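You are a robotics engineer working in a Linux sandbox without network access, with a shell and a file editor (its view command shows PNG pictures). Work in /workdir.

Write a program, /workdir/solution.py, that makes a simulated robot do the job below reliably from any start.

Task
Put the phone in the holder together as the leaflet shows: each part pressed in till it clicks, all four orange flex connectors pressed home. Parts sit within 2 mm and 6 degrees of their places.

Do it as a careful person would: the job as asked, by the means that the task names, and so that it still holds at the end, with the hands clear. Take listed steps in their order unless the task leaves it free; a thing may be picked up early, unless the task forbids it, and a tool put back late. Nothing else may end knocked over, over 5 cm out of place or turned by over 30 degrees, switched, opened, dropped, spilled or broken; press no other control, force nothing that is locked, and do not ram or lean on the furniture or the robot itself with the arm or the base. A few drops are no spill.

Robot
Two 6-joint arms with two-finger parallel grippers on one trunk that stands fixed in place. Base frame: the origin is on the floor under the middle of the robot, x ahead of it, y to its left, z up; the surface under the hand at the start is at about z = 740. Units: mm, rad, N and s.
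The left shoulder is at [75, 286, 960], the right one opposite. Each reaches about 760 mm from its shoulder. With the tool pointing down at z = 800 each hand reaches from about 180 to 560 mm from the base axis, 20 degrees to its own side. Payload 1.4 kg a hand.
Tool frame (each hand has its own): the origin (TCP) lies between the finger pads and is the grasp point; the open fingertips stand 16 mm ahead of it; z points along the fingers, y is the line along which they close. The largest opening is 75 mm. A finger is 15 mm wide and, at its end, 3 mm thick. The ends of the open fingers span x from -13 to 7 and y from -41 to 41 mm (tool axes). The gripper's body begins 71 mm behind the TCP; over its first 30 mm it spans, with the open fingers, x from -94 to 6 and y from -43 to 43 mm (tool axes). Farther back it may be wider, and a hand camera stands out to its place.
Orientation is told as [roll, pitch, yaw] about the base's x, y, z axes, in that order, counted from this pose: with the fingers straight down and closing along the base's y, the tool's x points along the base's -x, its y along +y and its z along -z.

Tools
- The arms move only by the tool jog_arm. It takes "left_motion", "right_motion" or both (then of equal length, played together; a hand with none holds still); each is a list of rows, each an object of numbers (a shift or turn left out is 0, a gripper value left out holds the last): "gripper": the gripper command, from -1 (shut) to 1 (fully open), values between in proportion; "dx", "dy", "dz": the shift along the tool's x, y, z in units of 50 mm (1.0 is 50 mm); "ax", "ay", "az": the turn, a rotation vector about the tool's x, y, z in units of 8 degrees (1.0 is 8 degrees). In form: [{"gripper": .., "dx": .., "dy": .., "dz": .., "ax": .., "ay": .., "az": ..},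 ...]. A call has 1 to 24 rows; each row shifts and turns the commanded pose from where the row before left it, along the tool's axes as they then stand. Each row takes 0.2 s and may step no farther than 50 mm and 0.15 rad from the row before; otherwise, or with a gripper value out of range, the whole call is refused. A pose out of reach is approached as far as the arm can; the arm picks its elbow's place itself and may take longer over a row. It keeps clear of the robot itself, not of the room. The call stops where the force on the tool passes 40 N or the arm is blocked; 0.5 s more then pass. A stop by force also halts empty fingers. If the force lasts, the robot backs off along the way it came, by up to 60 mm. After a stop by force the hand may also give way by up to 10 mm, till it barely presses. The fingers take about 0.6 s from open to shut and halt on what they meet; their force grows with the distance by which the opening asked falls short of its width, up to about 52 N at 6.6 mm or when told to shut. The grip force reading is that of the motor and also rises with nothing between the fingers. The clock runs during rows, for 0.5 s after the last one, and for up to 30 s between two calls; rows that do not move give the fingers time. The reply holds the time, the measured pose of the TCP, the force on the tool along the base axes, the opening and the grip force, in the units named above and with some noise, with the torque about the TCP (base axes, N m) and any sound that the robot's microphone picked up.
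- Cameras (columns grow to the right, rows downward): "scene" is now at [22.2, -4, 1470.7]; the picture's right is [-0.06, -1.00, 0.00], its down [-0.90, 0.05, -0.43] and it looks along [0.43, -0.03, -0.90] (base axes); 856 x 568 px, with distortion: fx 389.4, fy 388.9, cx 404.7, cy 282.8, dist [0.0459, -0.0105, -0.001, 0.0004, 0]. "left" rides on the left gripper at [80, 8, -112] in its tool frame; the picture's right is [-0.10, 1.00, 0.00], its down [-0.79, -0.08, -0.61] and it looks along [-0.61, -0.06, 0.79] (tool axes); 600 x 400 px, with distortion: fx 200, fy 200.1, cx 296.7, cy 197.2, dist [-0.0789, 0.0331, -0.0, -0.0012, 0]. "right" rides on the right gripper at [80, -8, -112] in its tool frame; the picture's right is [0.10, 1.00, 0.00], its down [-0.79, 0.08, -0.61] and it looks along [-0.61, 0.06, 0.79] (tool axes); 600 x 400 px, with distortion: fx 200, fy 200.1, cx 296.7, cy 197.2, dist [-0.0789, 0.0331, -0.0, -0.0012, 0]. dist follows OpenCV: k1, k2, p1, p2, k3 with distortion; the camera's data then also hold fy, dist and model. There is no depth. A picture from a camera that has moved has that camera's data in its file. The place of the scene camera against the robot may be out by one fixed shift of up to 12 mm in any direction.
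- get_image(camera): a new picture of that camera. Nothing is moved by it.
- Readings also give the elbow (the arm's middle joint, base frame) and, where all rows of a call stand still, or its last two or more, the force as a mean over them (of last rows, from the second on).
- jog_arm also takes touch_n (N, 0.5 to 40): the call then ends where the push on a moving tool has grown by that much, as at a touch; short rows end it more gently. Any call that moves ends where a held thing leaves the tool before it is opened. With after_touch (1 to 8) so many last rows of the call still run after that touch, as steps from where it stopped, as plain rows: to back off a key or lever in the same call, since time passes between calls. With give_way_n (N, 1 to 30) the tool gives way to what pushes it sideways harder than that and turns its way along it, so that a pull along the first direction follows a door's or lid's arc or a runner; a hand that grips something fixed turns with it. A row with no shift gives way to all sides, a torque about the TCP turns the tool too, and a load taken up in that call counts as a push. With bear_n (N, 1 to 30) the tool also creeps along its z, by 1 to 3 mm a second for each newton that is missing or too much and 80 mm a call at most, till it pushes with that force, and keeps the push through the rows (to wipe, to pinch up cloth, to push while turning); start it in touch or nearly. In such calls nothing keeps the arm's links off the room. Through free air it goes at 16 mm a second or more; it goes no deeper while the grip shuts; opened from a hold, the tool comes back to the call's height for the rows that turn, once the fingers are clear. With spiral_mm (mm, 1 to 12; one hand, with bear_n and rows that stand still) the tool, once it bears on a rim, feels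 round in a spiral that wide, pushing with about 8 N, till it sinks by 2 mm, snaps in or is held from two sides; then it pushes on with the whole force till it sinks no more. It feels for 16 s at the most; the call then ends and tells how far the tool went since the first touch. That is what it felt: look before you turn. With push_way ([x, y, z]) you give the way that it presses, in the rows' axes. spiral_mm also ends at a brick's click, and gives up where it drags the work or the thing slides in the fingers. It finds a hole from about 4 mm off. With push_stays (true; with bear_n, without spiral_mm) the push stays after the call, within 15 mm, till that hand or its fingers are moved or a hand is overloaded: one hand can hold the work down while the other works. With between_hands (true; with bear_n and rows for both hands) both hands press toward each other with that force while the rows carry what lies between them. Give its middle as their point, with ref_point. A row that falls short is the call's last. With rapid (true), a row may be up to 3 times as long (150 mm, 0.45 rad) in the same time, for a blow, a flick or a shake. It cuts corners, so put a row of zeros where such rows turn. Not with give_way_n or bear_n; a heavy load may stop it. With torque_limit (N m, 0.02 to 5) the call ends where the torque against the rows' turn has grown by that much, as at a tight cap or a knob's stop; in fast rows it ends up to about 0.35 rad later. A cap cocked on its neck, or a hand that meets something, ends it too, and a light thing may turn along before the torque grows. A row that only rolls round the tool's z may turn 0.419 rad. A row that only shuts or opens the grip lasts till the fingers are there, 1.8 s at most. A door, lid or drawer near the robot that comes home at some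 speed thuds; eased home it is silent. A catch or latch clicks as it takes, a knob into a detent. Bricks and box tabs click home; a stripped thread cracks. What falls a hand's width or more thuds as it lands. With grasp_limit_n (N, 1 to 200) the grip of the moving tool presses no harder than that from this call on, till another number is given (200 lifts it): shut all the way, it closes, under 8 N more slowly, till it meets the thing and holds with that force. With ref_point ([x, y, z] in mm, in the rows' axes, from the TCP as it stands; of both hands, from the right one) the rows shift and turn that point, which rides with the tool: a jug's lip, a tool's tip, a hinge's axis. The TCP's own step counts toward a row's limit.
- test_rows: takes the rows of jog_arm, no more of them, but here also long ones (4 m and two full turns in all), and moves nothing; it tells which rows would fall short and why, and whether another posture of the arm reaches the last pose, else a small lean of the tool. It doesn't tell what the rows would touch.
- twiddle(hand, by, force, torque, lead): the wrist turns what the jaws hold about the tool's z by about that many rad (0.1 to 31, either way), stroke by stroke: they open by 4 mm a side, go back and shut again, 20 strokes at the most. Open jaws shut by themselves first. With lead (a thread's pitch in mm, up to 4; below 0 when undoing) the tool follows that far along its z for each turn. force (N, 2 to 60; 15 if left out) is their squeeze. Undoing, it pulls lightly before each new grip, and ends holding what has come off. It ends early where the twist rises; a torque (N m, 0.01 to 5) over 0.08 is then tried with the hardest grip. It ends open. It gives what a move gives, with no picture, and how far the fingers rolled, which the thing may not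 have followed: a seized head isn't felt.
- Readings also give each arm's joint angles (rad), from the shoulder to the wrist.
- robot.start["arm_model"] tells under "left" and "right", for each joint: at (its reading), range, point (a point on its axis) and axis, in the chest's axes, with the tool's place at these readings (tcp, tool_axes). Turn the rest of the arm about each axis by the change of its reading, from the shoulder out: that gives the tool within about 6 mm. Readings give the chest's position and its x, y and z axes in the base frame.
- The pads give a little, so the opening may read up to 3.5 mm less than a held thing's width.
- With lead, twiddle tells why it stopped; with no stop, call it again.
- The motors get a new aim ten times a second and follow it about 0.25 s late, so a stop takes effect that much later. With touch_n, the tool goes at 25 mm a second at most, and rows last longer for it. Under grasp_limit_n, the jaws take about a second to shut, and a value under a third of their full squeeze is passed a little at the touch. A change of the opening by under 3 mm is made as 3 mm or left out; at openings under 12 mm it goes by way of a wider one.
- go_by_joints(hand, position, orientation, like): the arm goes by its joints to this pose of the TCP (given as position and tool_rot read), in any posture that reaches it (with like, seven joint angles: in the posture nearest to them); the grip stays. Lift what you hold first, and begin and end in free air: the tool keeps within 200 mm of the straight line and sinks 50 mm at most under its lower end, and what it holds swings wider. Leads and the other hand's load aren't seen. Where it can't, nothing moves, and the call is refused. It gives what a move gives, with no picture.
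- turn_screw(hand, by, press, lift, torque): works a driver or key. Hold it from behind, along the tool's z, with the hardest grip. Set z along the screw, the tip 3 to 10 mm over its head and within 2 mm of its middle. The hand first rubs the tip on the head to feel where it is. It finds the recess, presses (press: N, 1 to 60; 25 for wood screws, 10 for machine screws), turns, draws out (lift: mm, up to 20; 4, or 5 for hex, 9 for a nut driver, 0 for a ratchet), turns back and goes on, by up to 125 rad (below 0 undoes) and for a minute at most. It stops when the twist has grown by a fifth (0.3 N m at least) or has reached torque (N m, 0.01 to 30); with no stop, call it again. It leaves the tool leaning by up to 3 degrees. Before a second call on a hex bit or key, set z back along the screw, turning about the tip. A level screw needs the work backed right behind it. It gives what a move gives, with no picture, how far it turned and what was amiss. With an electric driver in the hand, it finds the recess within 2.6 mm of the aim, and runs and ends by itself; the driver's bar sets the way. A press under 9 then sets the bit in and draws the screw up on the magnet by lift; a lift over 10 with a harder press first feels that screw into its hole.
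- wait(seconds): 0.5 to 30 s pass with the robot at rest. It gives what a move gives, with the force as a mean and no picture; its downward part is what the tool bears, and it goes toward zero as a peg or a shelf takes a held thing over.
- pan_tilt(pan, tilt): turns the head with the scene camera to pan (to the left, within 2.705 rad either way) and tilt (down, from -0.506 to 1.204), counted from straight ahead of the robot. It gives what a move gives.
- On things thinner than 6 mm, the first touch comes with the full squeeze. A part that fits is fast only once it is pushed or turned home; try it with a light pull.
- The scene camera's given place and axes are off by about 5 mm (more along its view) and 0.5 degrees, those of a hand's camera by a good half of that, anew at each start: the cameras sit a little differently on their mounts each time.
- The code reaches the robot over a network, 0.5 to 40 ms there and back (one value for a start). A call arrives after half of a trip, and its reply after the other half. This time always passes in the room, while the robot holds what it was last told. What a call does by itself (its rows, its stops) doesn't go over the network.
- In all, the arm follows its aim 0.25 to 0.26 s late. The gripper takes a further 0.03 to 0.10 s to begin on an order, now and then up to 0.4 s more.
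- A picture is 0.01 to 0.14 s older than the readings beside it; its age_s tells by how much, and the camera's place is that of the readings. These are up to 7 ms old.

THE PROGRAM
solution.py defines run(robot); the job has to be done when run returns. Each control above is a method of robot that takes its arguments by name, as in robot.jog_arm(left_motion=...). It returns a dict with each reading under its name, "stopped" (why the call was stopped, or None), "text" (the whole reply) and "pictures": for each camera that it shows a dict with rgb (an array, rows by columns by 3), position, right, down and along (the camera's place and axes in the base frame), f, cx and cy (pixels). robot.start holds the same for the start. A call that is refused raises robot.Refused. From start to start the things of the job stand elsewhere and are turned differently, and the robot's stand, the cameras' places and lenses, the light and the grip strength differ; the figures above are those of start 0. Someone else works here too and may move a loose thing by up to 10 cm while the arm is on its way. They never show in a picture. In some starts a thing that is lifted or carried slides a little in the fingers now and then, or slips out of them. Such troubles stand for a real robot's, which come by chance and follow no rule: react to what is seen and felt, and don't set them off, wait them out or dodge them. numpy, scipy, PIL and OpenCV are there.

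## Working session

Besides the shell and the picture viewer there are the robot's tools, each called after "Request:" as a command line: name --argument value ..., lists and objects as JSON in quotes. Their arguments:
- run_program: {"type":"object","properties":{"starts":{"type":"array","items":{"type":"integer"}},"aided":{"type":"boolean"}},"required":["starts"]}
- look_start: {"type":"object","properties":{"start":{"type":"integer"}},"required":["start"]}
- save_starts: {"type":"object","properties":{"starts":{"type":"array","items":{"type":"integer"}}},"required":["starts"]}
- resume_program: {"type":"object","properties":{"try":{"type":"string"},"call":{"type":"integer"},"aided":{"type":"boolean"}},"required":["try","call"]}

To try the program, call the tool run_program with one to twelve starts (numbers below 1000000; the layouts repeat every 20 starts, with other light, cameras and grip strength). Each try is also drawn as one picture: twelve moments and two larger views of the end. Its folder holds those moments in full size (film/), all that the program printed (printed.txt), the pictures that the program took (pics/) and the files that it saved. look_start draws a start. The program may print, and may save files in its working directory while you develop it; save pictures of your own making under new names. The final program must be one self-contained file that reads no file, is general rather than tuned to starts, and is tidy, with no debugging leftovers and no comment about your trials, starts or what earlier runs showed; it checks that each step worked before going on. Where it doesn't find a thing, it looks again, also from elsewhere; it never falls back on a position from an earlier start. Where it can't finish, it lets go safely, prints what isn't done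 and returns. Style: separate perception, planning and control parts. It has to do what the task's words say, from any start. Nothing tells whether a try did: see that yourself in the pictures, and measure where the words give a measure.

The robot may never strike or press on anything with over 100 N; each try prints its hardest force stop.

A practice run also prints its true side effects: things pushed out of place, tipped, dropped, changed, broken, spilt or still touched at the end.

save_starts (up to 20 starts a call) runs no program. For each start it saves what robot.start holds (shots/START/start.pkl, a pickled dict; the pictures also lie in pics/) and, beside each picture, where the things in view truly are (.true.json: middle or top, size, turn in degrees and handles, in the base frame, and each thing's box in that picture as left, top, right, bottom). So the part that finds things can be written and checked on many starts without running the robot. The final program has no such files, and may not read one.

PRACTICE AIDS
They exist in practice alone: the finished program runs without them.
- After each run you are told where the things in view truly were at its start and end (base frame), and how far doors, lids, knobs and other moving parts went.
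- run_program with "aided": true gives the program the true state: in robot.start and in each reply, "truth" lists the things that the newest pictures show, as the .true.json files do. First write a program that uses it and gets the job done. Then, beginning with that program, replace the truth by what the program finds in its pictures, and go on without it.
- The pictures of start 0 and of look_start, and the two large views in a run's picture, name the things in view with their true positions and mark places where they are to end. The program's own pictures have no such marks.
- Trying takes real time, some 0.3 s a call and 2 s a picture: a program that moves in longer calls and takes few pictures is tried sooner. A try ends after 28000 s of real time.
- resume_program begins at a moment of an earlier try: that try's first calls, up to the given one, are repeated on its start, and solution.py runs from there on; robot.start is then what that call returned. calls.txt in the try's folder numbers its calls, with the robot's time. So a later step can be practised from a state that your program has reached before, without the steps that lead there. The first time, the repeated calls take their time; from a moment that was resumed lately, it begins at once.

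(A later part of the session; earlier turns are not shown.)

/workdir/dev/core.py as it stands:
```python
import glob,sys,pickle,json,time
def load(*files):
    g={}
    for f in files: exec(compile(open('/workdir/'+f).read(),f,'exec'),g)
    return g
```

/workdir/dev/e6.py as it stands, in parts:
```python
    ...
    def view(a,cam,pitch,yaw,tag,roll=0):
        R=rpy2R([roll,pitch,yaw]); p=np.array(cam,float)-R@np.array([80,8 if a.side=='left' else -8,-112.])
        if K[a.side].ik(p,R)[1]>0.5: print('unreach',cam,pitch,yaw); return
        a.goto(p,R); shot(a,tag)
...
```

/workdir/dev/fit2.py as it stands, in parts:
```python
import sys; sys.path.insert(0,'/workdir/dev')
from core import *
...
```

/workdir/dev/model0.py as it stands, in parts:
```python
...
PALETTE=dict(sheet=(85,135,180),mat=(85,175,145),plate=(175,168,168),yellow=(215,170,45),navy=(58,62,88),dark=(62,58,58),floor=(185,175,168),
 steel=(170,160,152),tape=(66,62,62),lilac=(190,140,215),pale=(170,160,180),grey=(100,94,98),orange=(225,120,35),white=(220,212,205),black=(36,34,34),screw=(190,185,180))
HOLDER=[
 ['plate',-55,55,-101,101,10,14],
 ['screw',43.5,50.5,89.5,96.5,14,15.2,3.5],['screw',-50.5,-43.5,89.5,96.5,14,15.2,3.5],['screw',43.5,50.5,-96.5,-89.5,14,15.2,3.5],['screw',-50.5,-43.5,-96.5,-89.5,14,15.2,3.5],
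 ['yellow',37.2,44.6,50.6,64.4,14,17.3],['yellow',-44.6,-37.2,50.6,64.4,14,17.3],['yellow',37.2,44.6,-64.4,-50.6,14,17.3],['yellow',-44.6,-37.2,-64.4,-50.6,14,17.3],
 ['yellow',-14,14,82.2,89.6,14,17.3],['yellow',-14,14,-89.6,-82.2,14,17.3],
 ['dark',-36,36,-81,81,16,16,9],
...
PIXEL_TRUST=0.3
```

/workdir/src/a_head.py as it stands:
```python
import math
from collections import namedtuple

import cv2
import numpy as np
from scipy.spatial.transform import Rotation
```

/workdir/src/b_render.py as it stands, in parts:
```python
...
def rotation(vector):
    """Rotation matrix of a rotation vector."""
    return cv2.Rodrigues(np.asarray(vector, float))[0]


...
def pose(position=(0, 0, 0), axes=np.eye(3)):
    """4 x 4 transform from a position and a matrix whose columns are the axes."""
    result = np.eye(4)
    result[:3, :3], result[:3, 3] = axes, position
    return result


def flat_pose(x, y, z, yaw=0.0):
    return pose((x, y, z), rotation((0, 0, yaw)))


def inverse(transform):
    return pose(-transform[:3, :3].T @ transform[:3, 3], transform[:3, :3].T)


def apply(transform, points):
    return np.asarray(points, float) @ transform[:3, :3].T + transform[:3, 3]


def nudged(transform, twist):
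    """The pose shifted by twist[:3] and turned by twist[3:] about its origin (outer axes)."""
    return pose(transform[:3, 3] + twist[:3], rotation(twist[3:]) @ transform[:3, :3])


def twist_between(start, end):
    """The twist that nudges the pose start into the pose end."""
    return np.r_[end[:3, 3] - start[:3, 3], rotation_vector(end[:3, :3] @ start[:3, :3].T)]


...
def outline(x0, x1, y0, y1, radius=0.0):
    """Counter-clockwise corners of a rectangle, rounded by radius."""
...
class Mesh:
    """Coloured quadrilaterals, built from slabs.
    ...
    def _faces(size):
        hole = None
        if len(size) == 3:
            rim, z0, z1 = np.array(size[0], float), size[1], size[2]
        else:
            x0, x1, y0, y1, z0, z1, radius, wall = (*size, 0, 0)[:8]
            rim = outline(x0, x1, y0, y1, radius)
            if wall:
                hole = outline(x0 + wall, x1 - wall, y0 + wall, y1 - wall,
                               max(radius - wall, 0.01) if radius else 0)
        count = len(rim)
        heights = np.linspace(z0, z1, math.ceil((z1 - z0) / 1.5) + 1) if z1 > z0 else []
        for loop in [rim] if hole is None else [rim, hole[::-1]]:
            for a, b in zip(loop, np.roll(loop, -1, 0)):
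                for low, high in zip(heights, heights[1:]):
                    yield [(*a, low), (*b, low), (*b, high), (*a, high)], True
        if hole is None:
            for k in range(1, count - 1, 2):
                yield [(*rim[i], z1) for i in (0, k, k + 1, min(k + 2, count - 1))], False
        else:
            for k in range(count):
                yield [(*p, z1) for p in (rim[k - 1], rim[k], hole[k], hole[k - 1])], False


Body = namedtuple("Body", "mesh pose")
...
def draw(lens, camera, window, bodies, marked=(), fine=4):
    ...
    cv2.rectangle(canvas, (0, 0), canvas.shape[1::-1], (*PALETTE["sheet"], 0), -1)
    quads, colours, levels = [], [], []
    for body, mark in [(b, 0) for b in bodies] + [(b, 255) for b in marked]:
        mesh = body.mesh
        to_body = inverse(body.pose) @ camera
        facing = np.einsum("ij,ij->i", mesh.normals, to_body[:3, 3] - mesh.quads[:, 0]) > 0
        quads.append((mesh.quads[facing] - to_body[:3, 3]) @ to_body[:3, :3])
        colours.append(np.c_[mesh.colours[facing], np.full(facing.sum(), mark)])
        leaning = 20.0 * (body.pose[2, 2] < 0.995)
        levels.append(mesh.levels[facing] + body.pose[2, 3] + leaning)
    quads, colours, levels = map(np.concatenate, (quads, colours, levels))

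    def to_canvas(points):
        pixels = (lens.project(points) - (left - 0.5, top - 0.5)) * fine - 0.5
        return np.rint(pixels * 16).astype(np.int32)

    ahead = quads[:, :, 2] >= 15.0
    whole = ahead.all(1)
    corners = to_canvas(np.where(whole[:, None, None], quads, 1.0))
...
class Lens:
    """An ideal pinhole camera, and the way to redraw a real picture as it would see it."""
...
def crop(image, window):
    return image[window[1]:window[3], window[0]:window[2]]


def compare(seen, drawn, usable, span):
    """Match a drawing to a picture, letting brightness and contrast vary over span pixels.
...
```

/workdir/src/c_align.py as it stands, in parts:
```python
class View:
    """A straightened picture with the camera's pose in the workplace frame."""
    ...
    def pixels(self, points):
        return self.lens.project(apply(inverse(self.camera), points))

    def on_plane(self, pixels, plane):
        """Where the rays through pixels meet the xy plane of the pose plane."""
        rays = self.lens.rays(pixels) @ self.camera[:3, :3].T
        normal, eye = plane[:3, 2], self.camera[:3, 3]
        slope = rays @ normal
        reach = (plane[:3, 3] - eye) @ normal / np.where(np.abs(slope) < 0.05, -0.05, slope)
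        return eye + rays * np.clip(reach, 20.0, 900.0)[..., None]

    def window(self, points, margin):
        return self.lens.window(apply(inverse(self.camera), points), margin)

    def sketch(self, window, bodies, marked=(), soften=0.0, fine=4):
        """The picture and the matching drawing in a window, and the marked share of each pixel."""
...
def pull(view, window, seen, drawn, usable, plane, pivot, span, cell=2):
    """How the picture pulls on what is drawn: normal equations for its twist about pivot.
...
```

View /tmp/l.png

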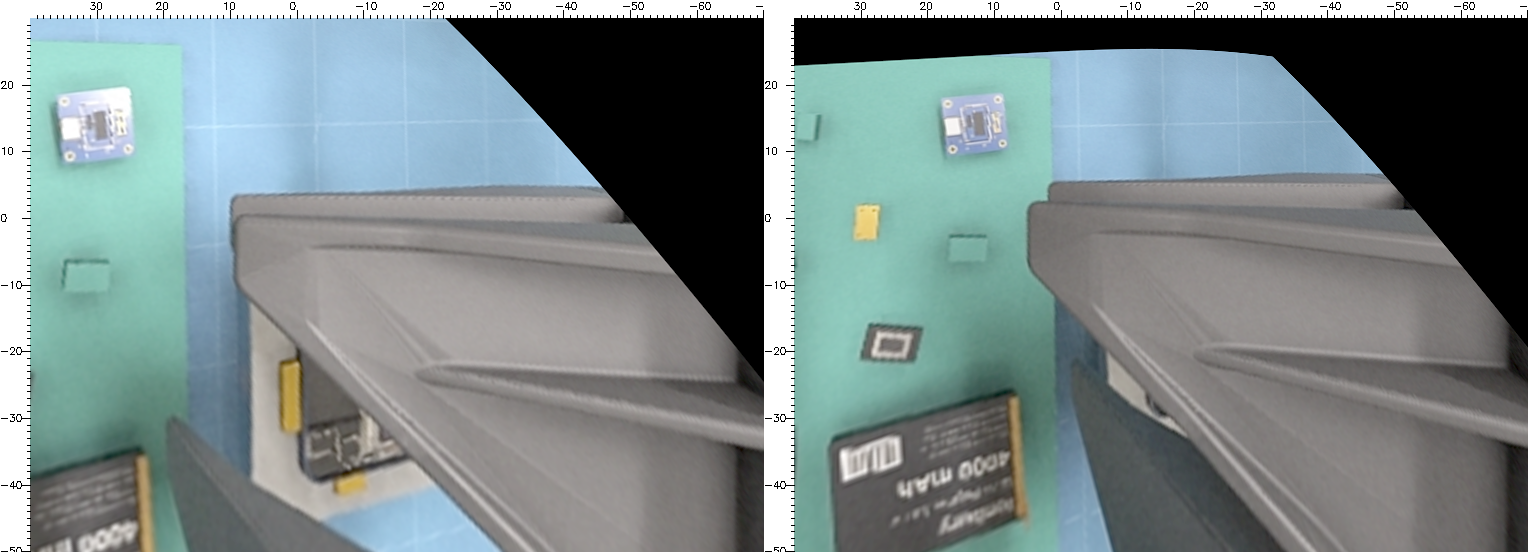

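```bash
cd /workdir && cat >> dev/model0.py <<'E'
PALETTE.update(line=(105,155,198),finger=(50,50,52))
LMAT=[['mat',-150,100,125,322,0,3]]
RMAT=[['mat',-150,100,-322,-125,0,3]]
POSTS=[[-115,275,5,5.4,3.6],[-115,215,-5,8,3.6],[-115,155,8,3.6,3.6],[-64,157,7,12,11],[-64,225,-5,6,9.6],[-64,290,7,7.2,7.2],[-12,225,-5,4.8,4.8],[45,174,-6,35,22],[47,274,-1,44,31],
 [-112,-165,11,16,16],[-112,-225,-5,9,5.4],[-112,-287,0,6,6],[-57,-165,-3,9,14],[-57,-237,5,3.6,7.2],[42,-183,3,35,46],[42,-287,-4,44,20]]
GRID=[[-10.0,-12.0,50.3,50.3,0.8]]
E
cat > dev/fitlib.py <<'E'
import sys; sys.path.insert(0,'/workdir/dev')
from core import *
import copy, functools
def setup(g):
    globals().update(g)
_cache={}
def mesh_of(slabs):
    key=repr(slabs)
    if key not in _cache:
        if len(_cache)>3000: _cache.clear()
        _cache[key]=Mesh(slabs)
    return _cache[key]
def post_slab(p):
    x,y,a,sx,sy=p
    return ['mat',(outline(-sx/2,sx/2,-sy/2,sy/2)@rotation((0,0,math.radians(a)))[:2,:2].T+(x,y)).tolist(),3,10]
def grid_slabs(g):
    x0,y0,dx,dy,w=g
    return [['line',x0+dx*k-w/2,x0+dx*k+w/2,-345,345,0,0] for k in range(-3,4)]+[['line',-165,160,y0+dy*k-w/2,y0+dy*k+w/2,0,0] for k in range(-6,8)]
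def crude_mask():
    gm=np.ones((400,600),np.uint8)
    for p in ([[125,400],[125,250],[232,160],[262,160],[262,400]],[[333,400],[333,160],[365,160],[475,260],[475,400]],[[125,255],[475,255],[475,400],[125,400]]): cv2.fillPoly(gm,[np.array(p)],0)
    return gm>0
def region_mask(view,box=(-165,150,-335,335)):
    H,W=view.usable.shape
    uv=np.stack(np.meshgrid(np.arange(W),np.arange(H)),-1)
    P=view.on_plane(uv,pose())
    return np.float32((P[...,0]>box[0])&(P[...,0]<box[1])&(P[...,1]>box[2])&(P[...,1]<box[3])&(np.abs(P[...,2])<1))
def hide(view,centres):
    m=np.ones(view.usable.shape,np.uint8)
    for c,s in centres:
        pts=np.array([[c[0]+a*s[0],c[1]+b*s[1],z] for a in(-1,1) for b in(-1,1) for z in (3,c[2]+3)])
        if (apply(inverse(view.camera),pts)[:,2]<10).any(): continue
        cv2.fillConvexPoly(m,cv2.convexHull(np.int32(np.clip(view.pixels(pts),-2000,2000))),0)
    return np.float32(m)
def track(view,bodies,usable,softs=(2.5,1.5,0.8,0,0,0),prior=(8,0.05)):
    start=view.camera.copy(); win=(0,0,600,260)
    W=np.diag([1/prior[0]**2]*3+[1/prior[1]**2]*3)
    for s in softs:
        seen,drawn,_=view.sketch(win,bodies,soften=s,fine=4 if s<1 else 2)
        H,g=pull(view,win,seen,drawn,crop(usable,win),pose((0,0,10)),view.camera[:3,3],4+2.5*s,cell=4)
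        d=np.linalg.solve(H+W,-g-W@twist_between(start,view.camera))
        view.camera=nudged(view.camera,d)
    return H,d
def joint_fit(views,masks,build,tables,params,iters=3,free_cams=True,lam=None,span=4,wins=None,verbose=True):
    """params: list of (list of (row,col,sign)), step, prior sigma). build(tables,i)->bodies"""
    n=len(params); total=np.zeros(n)
    def bump(p,d):
        for row,col,sg in p[0]: row[col]+=sg*d
    for it in range(iters):
        A=np.zeros((n,n)); b=np.zeros(n); back=[]; cost=0
        for i,(v,m) in enumerate(zip(views,masks)):
            win=wins[i] if wins else (0,0,600,260); base=build(i)
            seen,drawn,_=v.sketch(win,base); us=crop(m,win)
            r,a,w=compare(seen,drawn,us,span); sw=np.sqrt(w*PIXEL_TRUST)[...,None]; cost+=(r*r*sw*sw).sum()
            cols=[];idx=[]
            for k,p in enumerate(params):
                bump(p,p[1]); b1=build(i); bump(p,-2*p[1]); b2=build(i); bump(p,p[1])
                pts=[]
                for x,y in zip(b1,b2):
                    if x.mesh is y.mesh and np.array_equal(x.pose,y.pose): continue
                    if x.mesh.quads.shape==y.mesh.quads.shape and np.array_equal(x.pose,y.pose):
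                        ch=np.abs(x.mesh.quads-y.mesh.quads).max((1,2))>1e-6; pts.append(apply(x.pose,x.mesh.quads[ch].reshape(-1,3)))
                    else: pts.append(apply(x.pose,x.mesh.quads.reshape(-1,3)))
                if not pts or not len(np.vstack(pts)): continue
                w2=v.window(np.vstack(pts),6)
                if w2 is None: continue
                w2=(max(w2[0],win[0]),max(w2[1],win[1]),min(w2[2],win[2]),min(w2[3],win[3]))
                if w2[2]-w2[0]<6 or w2[3]-w2[1]<6: continue
                D=(v.sketch(w2,b1)[1]-v.sketch(w2,b2)[1])/(2*p[1])
                full=np.zeros_like(drawn); full[w2[1]-win[1]:w2[3]-win[1],w2[0]-win[0]:w2[2]-win[0]]=D
                c=(full*a[...,None]*sw).ravel(); nz=np.flatnonzero(c); cols.append((nz,c[nz])); idx.append(k)
            nc=0
            if free_cams:
                c0=v.camera
                for k in range(6):
                    e=np.zeros(6); e[k]=0.25 if k<3 else 0.002
                    v.camera=nudged(c0,e); d1=v.sketch(win,base)[1]; v.camera=nudged(c0,-e); d2=v.sketch(win,base)[1]
                    c=((d1-d2)/(2*e[k])*a[...,None]*sw).ravel(); nz=np.flatnonzero(c); cols.append((nz,c[nz]))
                v.camera=c0; nc=6
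            if not cols: back.append(None); continue
            import scipy.sparse as sp
            J=sp.csr_matrix((np.concatenate([c[1] for c in cols]).astype(float),np.concatenate([c[0] for c in cols]),np.r_[0,np.cumsum([len(c[0]) for c in cols])]),shape=(len(cols),r.size))
            H=(J@J.T).toarray(); g=J@(r*sw).ravel(); m_=len(idx)
            if nc:
                Hc=np.linalg.inv(H[m_:,m_:]+np.diag([1/25.]*3+[1/0.03**2]*3)); B=H[:m_,m_:]
                A[np.ix_(idx,idx)]+=H[:m_,:m_]-B@Hc@B.T; b[idx]+=g[:m_]-B@Hc@g[m_:]; back.append((idx,Hc,B,g[m_:]))
            else: A[np.ix_(idx,idx)]+=H; b[idx]+=g; back.append(None)
        pw=np.array([1/p[2]**2 for p in params])
        d=np.linalg.solve(A+np.diag(pw)+0.02*np.diag(np.diag(A))*(lam or 0),b-pw*total)
        d=np.clip(d*1.2,-4*np.array([p[1] for p in params]),4*np.array([p[1] for p in params])); total+=d
        for p,x in zip(params,d): bump(p,x)
        for v,k in zip(views,back):
            if k: v.camera=nudged(v.camera,k[1]@(k[3]-k[2].T@d[k[0]]))
        if verbose: print('it',it,'cost',round(cost),'step',np.abs(d).max().round(2),np.sqrt((d*d).mean()).round(3),flush=True)
    return np.sqrt(np.diag(np.linalg.inv(A+np.diag(pw))))
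def rnd(x,n=1):
    if isinstance(x,(list,tuple)): return [rnd(a,n) for a in x]
    return x if isinstance(x,str) else (round(float(x),n) if round(float(x),n)%1 else int(round(float(x))))
def show(pairs,path,s=2):
    W=max(p.shape[1] for p in pairs)
    im=np.vstack([np.pad(p,((0,2),(0,W-p.shape[1]),(0,0))) for p in pairs])
    cv2.imwrite(path,cv2.resize(np.uint8(np.clip(im,0,255))[...,::-1],None,fx=s,fy=s,interpolation=cv2.INTER_CUBIC))
E
cat > dev/fit3.py <<'E'
from fitlib import *
import fitlib
g=load('src/a_head.py','dev/model0.py','src/b_render.py','src/c_align.py'); globals().update(g); setup(g)
log,F,M=pickle.load(open('/workdir/dev/sfm.pkl','rb'))
cams=pickle.load(open('/workdir/dev/cams0.pkl','rb'))
def readcam(l):
    p=l['pic']; u,_,vt=np.linalg.svd(np.array([p['right'],p['down'],p['along']]).T); return pose(np.array(p['position'])-(376,150,740),u@vt)
extra=[l for l in pickle.load(open('/workdir/runs/008_start6/log.pkl','rb')) if l['tag']=='mat']
for l in extra:
    r=readcam(l); c=[i for i in range(9,29) if log[i]['side']==l['side']]
    i=min(c,key=lambda i:np.linalg.norm(readcam(log[i])[:2,3]-r[:2,3]))
    cams.append(cams[i]@inverse(readcam(log[i]))@r)
log=log+extra
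lens=Lens(log[0]['pic']); lens.blur=0.6
views=[View(lens,l['pic']['rgb'],c,crude_mask()) for l,c in zip(log,cams)]
bodies=[Body(mesh_of(s),pose()) for s in (HOLDER,LMAT+RMAT+[post_slab(p) for p in POSTS],grid_slabs(GRID[0]))]
out=[]
for i in [74,78,83,87]:
    v=views[i]; seen,drawn,_=v.sketch((0,0,600,260),bodies); out.append(np.hstack([seen,0.5*seen+0.5*drawn])[::-1,::-1])
show(out,'/tmp/l.png',1.4)
pickle.dump((log,cams),open('/workdir/dev/set6.pkl','wb'))
E
cd dev; python3 fit3.py
```

```text
(no output)
```

View /tmp/l.png

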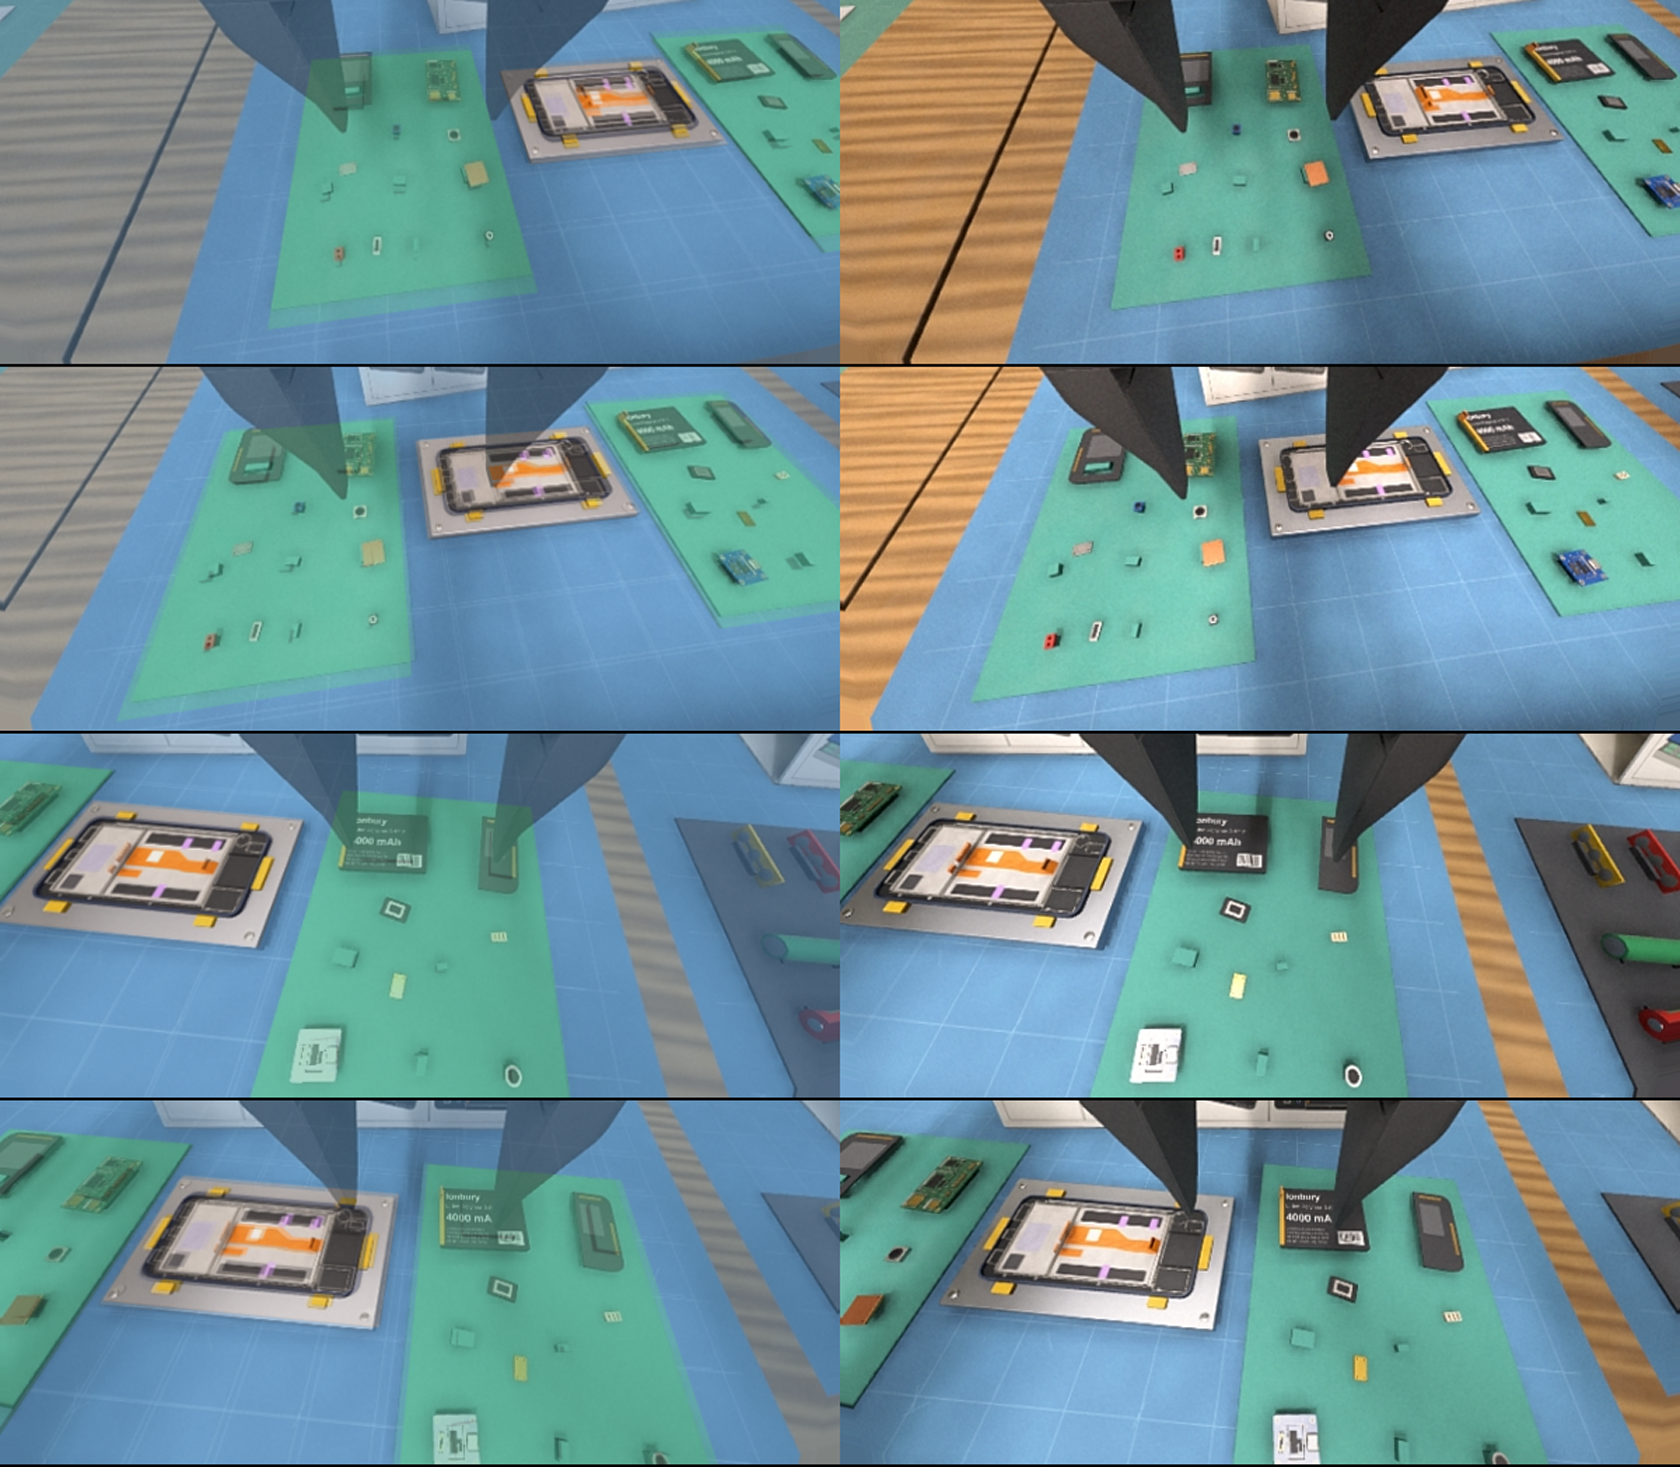

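```bash
cd /workdir/dev && cat > fit4.py <<'E'
from fitlib import *
g=load('src/a_head.py','dev/model0.py','src/b_render.py','src/c_align.py'); globals().update(g); setup(g)
log,cams=pickle.load(open('/workdir/dev/set6.pkl','rb'))
LMAT[0][1:3]=[-143,93]; RMAT[0][1:3]=[-143,93]
lens=Lens(log[0]['pic']); lens.blur=0.6
sel=[i for i in range(len(log)) if not 47<=i<=70 and i not in (0,1,2,72)]
views=[View(lens,log[i]['pic']['rgb'],cams[i],crude_mask()) for i in sel]
parts={}
for l in log:
    for t in l['truth'] or []:
        if 'size' in t and t['name'] not in('phone frame','phone leaflet','round cell'): parts.setdefault(t['name'],(np.array(t['centre'])-(376,150,740),(t['size'][1]/2+5,t['size'][0]/2+5)))
hid=list(parts.values())+[((0,28,22),(15,4)),((0,-46,22),(7,4))]
def build(i): return [Body(mesh_of([s]),pose()) for s in HOLDER]+[Body(mesh_of(s),pose()) for s in (LMAT,RMAT,[post_slab(p) for p in POSTS],grid_slabs(GRID[0]))]
def build(i): return [Body(mesh_of(s),pose()) for s in (HOLDER,LMAT+RMAT+[post_slab(p) for p in POSTS],grid_slabs(GRID[0]))]
def masks(): return [v.usable*region_mask(v)*hide(v,hid) for v in views]
for v,m,i in zip(views,masks(),sel):
    c=v.camera; H,d=track(v,build(0),m,softs=(4,4,2.5,2.5,1.5,1.5,0.8,0,0)); 
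    if i>=74: print(i,twist_between(c,v.camera).round(3),d[:3].round(2))
P=[]
for r in LMAT+RMAT: P+=[([(r,c,1)],0.4,10) for c in (1,2,3,4)]
P+=[([(GRID[0],c,1)],0.3 if c<2 else 0.1,3) for c in range(4)]
P+=[([(HOLDER[0],c,1)],0.3,3) for c in (1,2,3,4,6)]
for k in (1,3,4,5,10,12,13): P+=[([(POSTS[k],c,1)],0.3 if c!=2 else 4,4 if c!=2 else 10) for c in range(5)]
t0=time.time()
joint_fit(views,masks(),build,None,P,iters=5)
print(time.time()-t0); print(rnd(LMAT+RMAT+GRID+HOLDER[:1],2)); print(rnd(POSTS))
for v,i in zip(views,sel): cams[i]=v.camera
pickle.dump((HOLDER,LMAT,RMAT,POSTS,GRID,cams,sel,hid),open('/workdir/dev/m1.pkl','wb'))
E
python3 fit4.py
```

```text
74 [ 0.148 -0.792  1.477  0.003  0.019 -0.004] [-0.1  -0.09  0.12]
75 [-2.085e+00  3.259e+00  4.100e-01 -8.000e-03 -1.000e-03  5.000e-03] [0.31 0.01 0.09]
76 [ 4.085  0.793  0.267 -0.     0.034 -0.006] [ 0.02  0.03 -0.04]
77 [ 4.752e+00  2.762e+00  1.573e+00 -4.000e-03  2.500e-02 -2.000e-03] [-0.27  0.03 -0.  ]
78 [-1.886  1.425  0.855  0.01   0.003  0.002] [-0.04 -0.18  0.12]
79 [-8.740e-01  4.690e-01  1.607e+00  9.000e-03 -2.000e-03  1.000e-03] [ 0.01 -0.02 -0.04]
80 [-0.21   1.42  -0.181  0.015  0.009  0.004] [-0.52 -0.37 -0.03]
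81 [2.043e+00 1.286e+00 2.760e+00 1.200e-02 4.000e-03 2.000e-03] [-0.05 -0.09  0.06]
82 [-1.688e+00 -5.475e+00 -8.500e-01  1.000e-02  4.000e-03  5.000e-03] [-0.44 -0.37 -0.26]
83 [-1.769e+00 -3.039e+00 -7.120e-01  6.000e-03 -9.000e-03 -1.000e-03] [-0.34 -0.04 -0.12]
84 [ 0.193 -2.138 -1.35   0.     0.009  0.005] [-0.46  0.13 -0.27]
85 [0.004 0.052 0.278 0.002 0.002 0.003] [-0.28 -0.06 -0.14]
86 [-2.970e-01 -7.106e+00  1.936e+00  3.000e-03  0.000e+00  8.000e-03] [-0.15 -0.27 -0.09]
87 [ 9.010e-01 -5.532e+00  2.004e+00  3.000e-03 -3.000e-03 -1.000e-03] [ 0.05 -0.02 -0.  ]
88 [ 7.690e-01 -8.067e+00  1.075e+00  4.000e-03  7.000e-03  1.200e-02] [ 0.26 -0.36  0.22]
89 [-7.270e-01 -4.679e+00  2.035e+00  4.000e-03 -4.000e-03  4.000e-03] [-0.06 -0.52 -0.07]
it 0 cost 697629 step 2.61 0.836
it 1 cost 690888 step 3.25 0.783
it 2 cost 684997 step 4.51 0.735
it 3 cost 680314 step 1.46 0.297
it 4 cost 677482 step 0.48 0.148
288.0971245765686
[['mat', -143.87, 94.17, 124.53, 322.12, 0, 3], ['mat', -143.88, 93.61, -321.66, -124.48, 0, 3], [-10.45, -10.33, 49.69, 49.8, 0.8], ['plate', -55.16, 55.09, -101.04, 100.98, 10, 12.71]]
[[-115, 275, 5, 5.4, 3.6], [-114.4, 214.1, -6.5, 9.2, 4.7], [-115, 155, 8, 3.6, 3.6], [-64, 157, 7, 12, 11], [-61.9, 223.8, -7.5, 7.1, 11.3], [-61.9, 288.2, 9.7, 8.4, 8.4], [-12, 225, -5, 4.8, 4.8], [45, 174, -6, 35, 22], [47, 274, -1, 44, 31], [-112, -165, 11, 16, 16], [-111.5, -228.4, -7.5, 10.6, 5.9], [-112, -287, 0, 6, 6], [-55.1, -165.9, -6.5, 10.3, 16.2], [-54.9, -238.3, 8.1, 4.9, 8.1], [42, -183, 3, 35, 46], [42, -287, -4, 44, 20]]
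```

```bash
cd /workdir && python3 - <<'E'
s=open('src/b_render.py').read()
s=s.replace("""                yield [(*rim[i], z1) for i in (0, k, k + 1, min(k + 2, count - 1))], False
""","""                fan = (0, k, k + 1, min(k + 2, count - 1))
                yield [(*rim[i], z1) for i in fan], False
                if z1 > z0:
                    yield [(*rim[i], z0) for i in fan[::-1]], False
""")
s=s.replace("""        leaning = 20.0 * (body.pose[2, 2] < 0.995)
        levels.append(mesh.levels[facing] + body.pose[2, 3] + leaning)
""","""        leaning = 20.0 * (body.pose[2, 2] < 0.995)
        levels.append(mesh.levels[facing] * np.sign(to_body[2, 3]) + body.pose[2, 3] + leaning)
""")
open('src/b_render.py','w').write(s)
E
cd dev; cat > fit5.py <<'E'
from fitlib import *
g=load('src/a_head.py','dev/model0.py','src/b_render.py','src/c_align.py'); globals().update(g); setup(g)
log,_=pickle.load(open('/workdir/dev/set6.pkl','rb'))
HOLDER,LMAT,RMAT,POSTS,GRID,cams,sel,hid=pickle.load(open('/workdir/dev/m1.pkl','rb'))
lens=Lens(log[0]['pic']); lens.blur=0.6
sel=[6,8,9,10,11,12,14,15,16,29,31,33,34,36,38,39,41,42,43,44,45,46,71,73,87,89,81]
views=[View(lens,log[i]['pic']['rgb'],cams[i],crude_mask()) for i in sel]
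FL={'display':[['orange',-8,8,0,11.5,-0.3,0.7],['black',-6.5,6.5,7,9.5,-1.3,-0.3]],'finger':[['orange',-3,3,0,11.5,-0.3,0.7],['black',-2,2,7,9.5,-1.3,-0.3]],'port':[['orange',-5,5,0,12,-0.3,0.7],['black',-4,4,7.5,10,-1.3,-0.3]]}
PV={'display':[4.4,31,20,0],'finger':[-10.3,31,20,0],'port':[0,-49,20,math.pi]}
for s in HOLDER[1:]:
    if len(s)>4 and s[5]==14: s[5]=12.7
HOLDER[1:5]=[s[:6]+[14.2,3.5] for s in HOLDER[1:5]]
def build(i): return [Body(mesh_of(s),pose()) for s in (HOLDER[:13],HOLDER[13:26],HOLDER[26:],LMAT+RMAT+[post_slab(p) for p in POSTS],grid_slabs(GRID[0]))]+[Body(mesh_of(FL[k]),flat_pose(*PV[k])@pose(axes=rotation((math.radians(120),0,0)))) for k in FL]
hid=hid[:-2]
def masks(): return [v.usable*region_mask(v)*hide(v,hid) for v in views]
P=[]
floor=[]
for s in HOLDER:
    if len(s)==4: floor+=[(s,2,1),(s,3,1)]; continue
    if s[5]==16: floor.append((s,5,1))
    if s[6]==16: floor.append((s,6,1))
    if s[0] in('dark','floor'): continue
    P+=[([(s,c,1)],0.25,0.7) for c in (1,2,3,4)]
    if s[6]!=16 and s[0] not in('yellow','screw','plate'): P.append(([(s,6,1)],0.25,0.7))
    if len(s)>8: P.append(([(s,8,1)],0.15,0.3))
P.append((floor,0.25,1))
P.append(([(s,6,1) for s in HOLDER if s[0]=='yellow'],0.25,1)); P.append(([(s,6,1) for s in HOLDER if s[0]=='screw'],0.25,1))
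P.append(([(HOLDER[0],6,1)]+[(s,5,1) for s in HOLDER[1:] if len(s)>4 and s[5]==12.7],0.25,1)); P.append(([(HOLDER[0],5,1)],0.4,3)); P.append(([(HOLDER[12],7,1)],0.4,2))
for k in FL:
    for s in FL[k]:
        P.append(([(s,1,-1),(s,2,1)],0.25,1)); P.append(([(s,4,1)],0.25,1))
    P.append(([(FL[k][1],3,1)],0.25,1)); P.append(([(FL[k][0],6,1)],0.25,0.5))
    P+=[([(PV[k],c,1)],0.25,0.5) for c in range(3)]
print(len(P)); t0=time.time()
sd=joint_fit(views,masks(),build,None,P,iters=4)
print(time.time()-t0)
for s in HOLDER: print(rnd(s))
print({k:rnd(v) for k,v in FL.items()},{k:rnd(v) for k,v in PV.items()})
for v,i in zip(views,sel): cams[i]=v.camera
pickle.dump((HOLDER,LMAT,RMAT,POSTS,GRID,cams,sel,hid,FL,PV),open('/workdir/dev/m2.pkl','wb'))
out=[]
for i in [3,12,14,19]:
    v=views[i]; seen,drawn,_=v.sketch((100,0,500,170),build(0)); out.append(np.hstack([seen,drawn])[::-1,::-1])
show(out,'/tmp/l.png',2)
E
python3 fit5.py
```

```text
203
it 0 cost 343605 step 1.0 0.351
it 1 cost 338333 step 1.0 0.198
it 2 cost 336628 step 0.79 0.175
it 3 cost 335221 step 1.0 0.15
287.05406165122986
['plate', -55, 54.6, -100.7, 100.6, 8.3, 13.4]
['screw', 44, 51, 90.1, 96.9, 13.4, 15.1, 3.5]
['screw', -50.4, -45.1, 90.2, 96.8, 13.4, 15.1, 3.5]
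['screw', 43.9, 51, -97.1, -90.3, 13.4, 15.1, 3.5]
['screw', -50, -43.5, -96.6, -89.6, 13.4, 15.1, 3.5]
['yellow', 37.3, 44.2, 50.9, 64.4, 13.4, 17.9]
['yellow', -44.9, -37.8, 51, 64.3, 13.4, 17.9]
['yellow', 37.2, 44.2, -64.5, -51.1, 13.4, 17.9]
['yellow', -44.9, -37.8, -64.5, -51.2, 13.4, 17.9]
['yellow', -14, 13.4, 82.3, 89.3, 13.4, 17.9]
['yellow', -14, 13.4, -89.4, -82.5, 13.4, 17.9]
['dark', -36, 36, -81, 81, 16.7, 16.7, 9]
['navy', -37.1, 36.5, -81.7, 81.6, 13.4, 19.3, 9.4, 1.4]
['floor', -30, 30, -50, 70, 16.7, 16.7]
['pale', -12.5, 11.6, 46, 65.8, 16.7, 16.7]
['grey', -27.6, -15.6, 55, 67, 16.7, 16.7]
['tape', 16.9, 26.8, -43.1, 24.8, 16.7, 16.7]
['tape', -27.6, -19.6, -43.1, 24.8, 16.7, 16.7]
['lilac', 14.9, 24.8, -14.2, -8.3, 16.7, 16.7]
['lilac', 14.9, 24.8, -40.3, -34.3, 16.7, 16.7]
['lilac', -27.6, -17.6, -14.1, -8.2, 16.7, 16.7]
['orange', -3.9, 12.2, -8.4, 29.9, 16.7, 16.7]
['orange', [[12, -8.2], [-4, -8.2], [-4, -20], [4.7, -20]], 16.7, 16.7]
['orange', -5.4, 4.6, -47.5, -19.1, 16.7, 16.7]
['orange', -13.5, -7.5, 11.9, 30.1, 16.7, 16.7]
['white', 0.6, 10.8, 3.8, 13.8, 16.7, 16.7]
['steel', 29.1, 29.7, -46.5, 69.3, 16.7, 19.1]
['steel', -31.2, -30.4, -46.9, 69.4, 16.7, 19]
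['steel', -29.8, 28.8, 70.4, 70.9, 16.7, 18.7]
['steel', -29.9, 29.1, 29.4, 32.2, 16.7, 19.8]
['steel', -30.4, 28.5, -50.3, -47.2, 16.7, 19]
['steel', 12.2, 27.2, 71, 79.7, 16.7, 17.9, 0, 0.4]
['steel', -4.5, 4, 71.1, 79.7, 16.7, 17.9, 0, 0.4]
['steel', -24.9, -13.5, 71, 79.8, 16.7, 17.9, 0, 0.5]
['steel', 20.9, 32.9, -64.3, -51.7, 16.7, 18.1, 6.3, 0.5]
['steel', 16.8, 25.5, -78.9, -64.8, 16.7, 18, 0, 0.6]
['steel', -33.2, -16.1, -76.9, -51.6, 16.7, 18, 0, 0.4]
['black', 13, 14.2, -79.9, -52.3, 16.7, 17.7]
['black', -14.9, -13.5, -80.8, -52.4, 16.7, 17.1]
['steel', 32.1, 33.1, -50.5, 60.5, 16.7, 16.9]
{'display': [['orange', -8, 8, 0, 11.3, -0.3, -0.2], ['black', -7, 7, 6.8, 8.1, -1.3, -0.3]], 'finger': [['orange', -3, 3, 0, 11.5, -0.3, -0.1], ['black', -2.1, 2.1, 6.7, 8.2, -1.3, -0.3]], 'port': [['orange', -4.9, 4.9, 0, 11.2, -0.3, 0], ['black', -4.1, 4.1, 7.1, 8.3, -1.3, -0.3]]} {'display': [4.1, 30.6, 19.4, 0], 'finger': [-10.3, 30.5, 19.4, 0], 'port': [-0.5, -48.5, 20.2, 3.1]}
```

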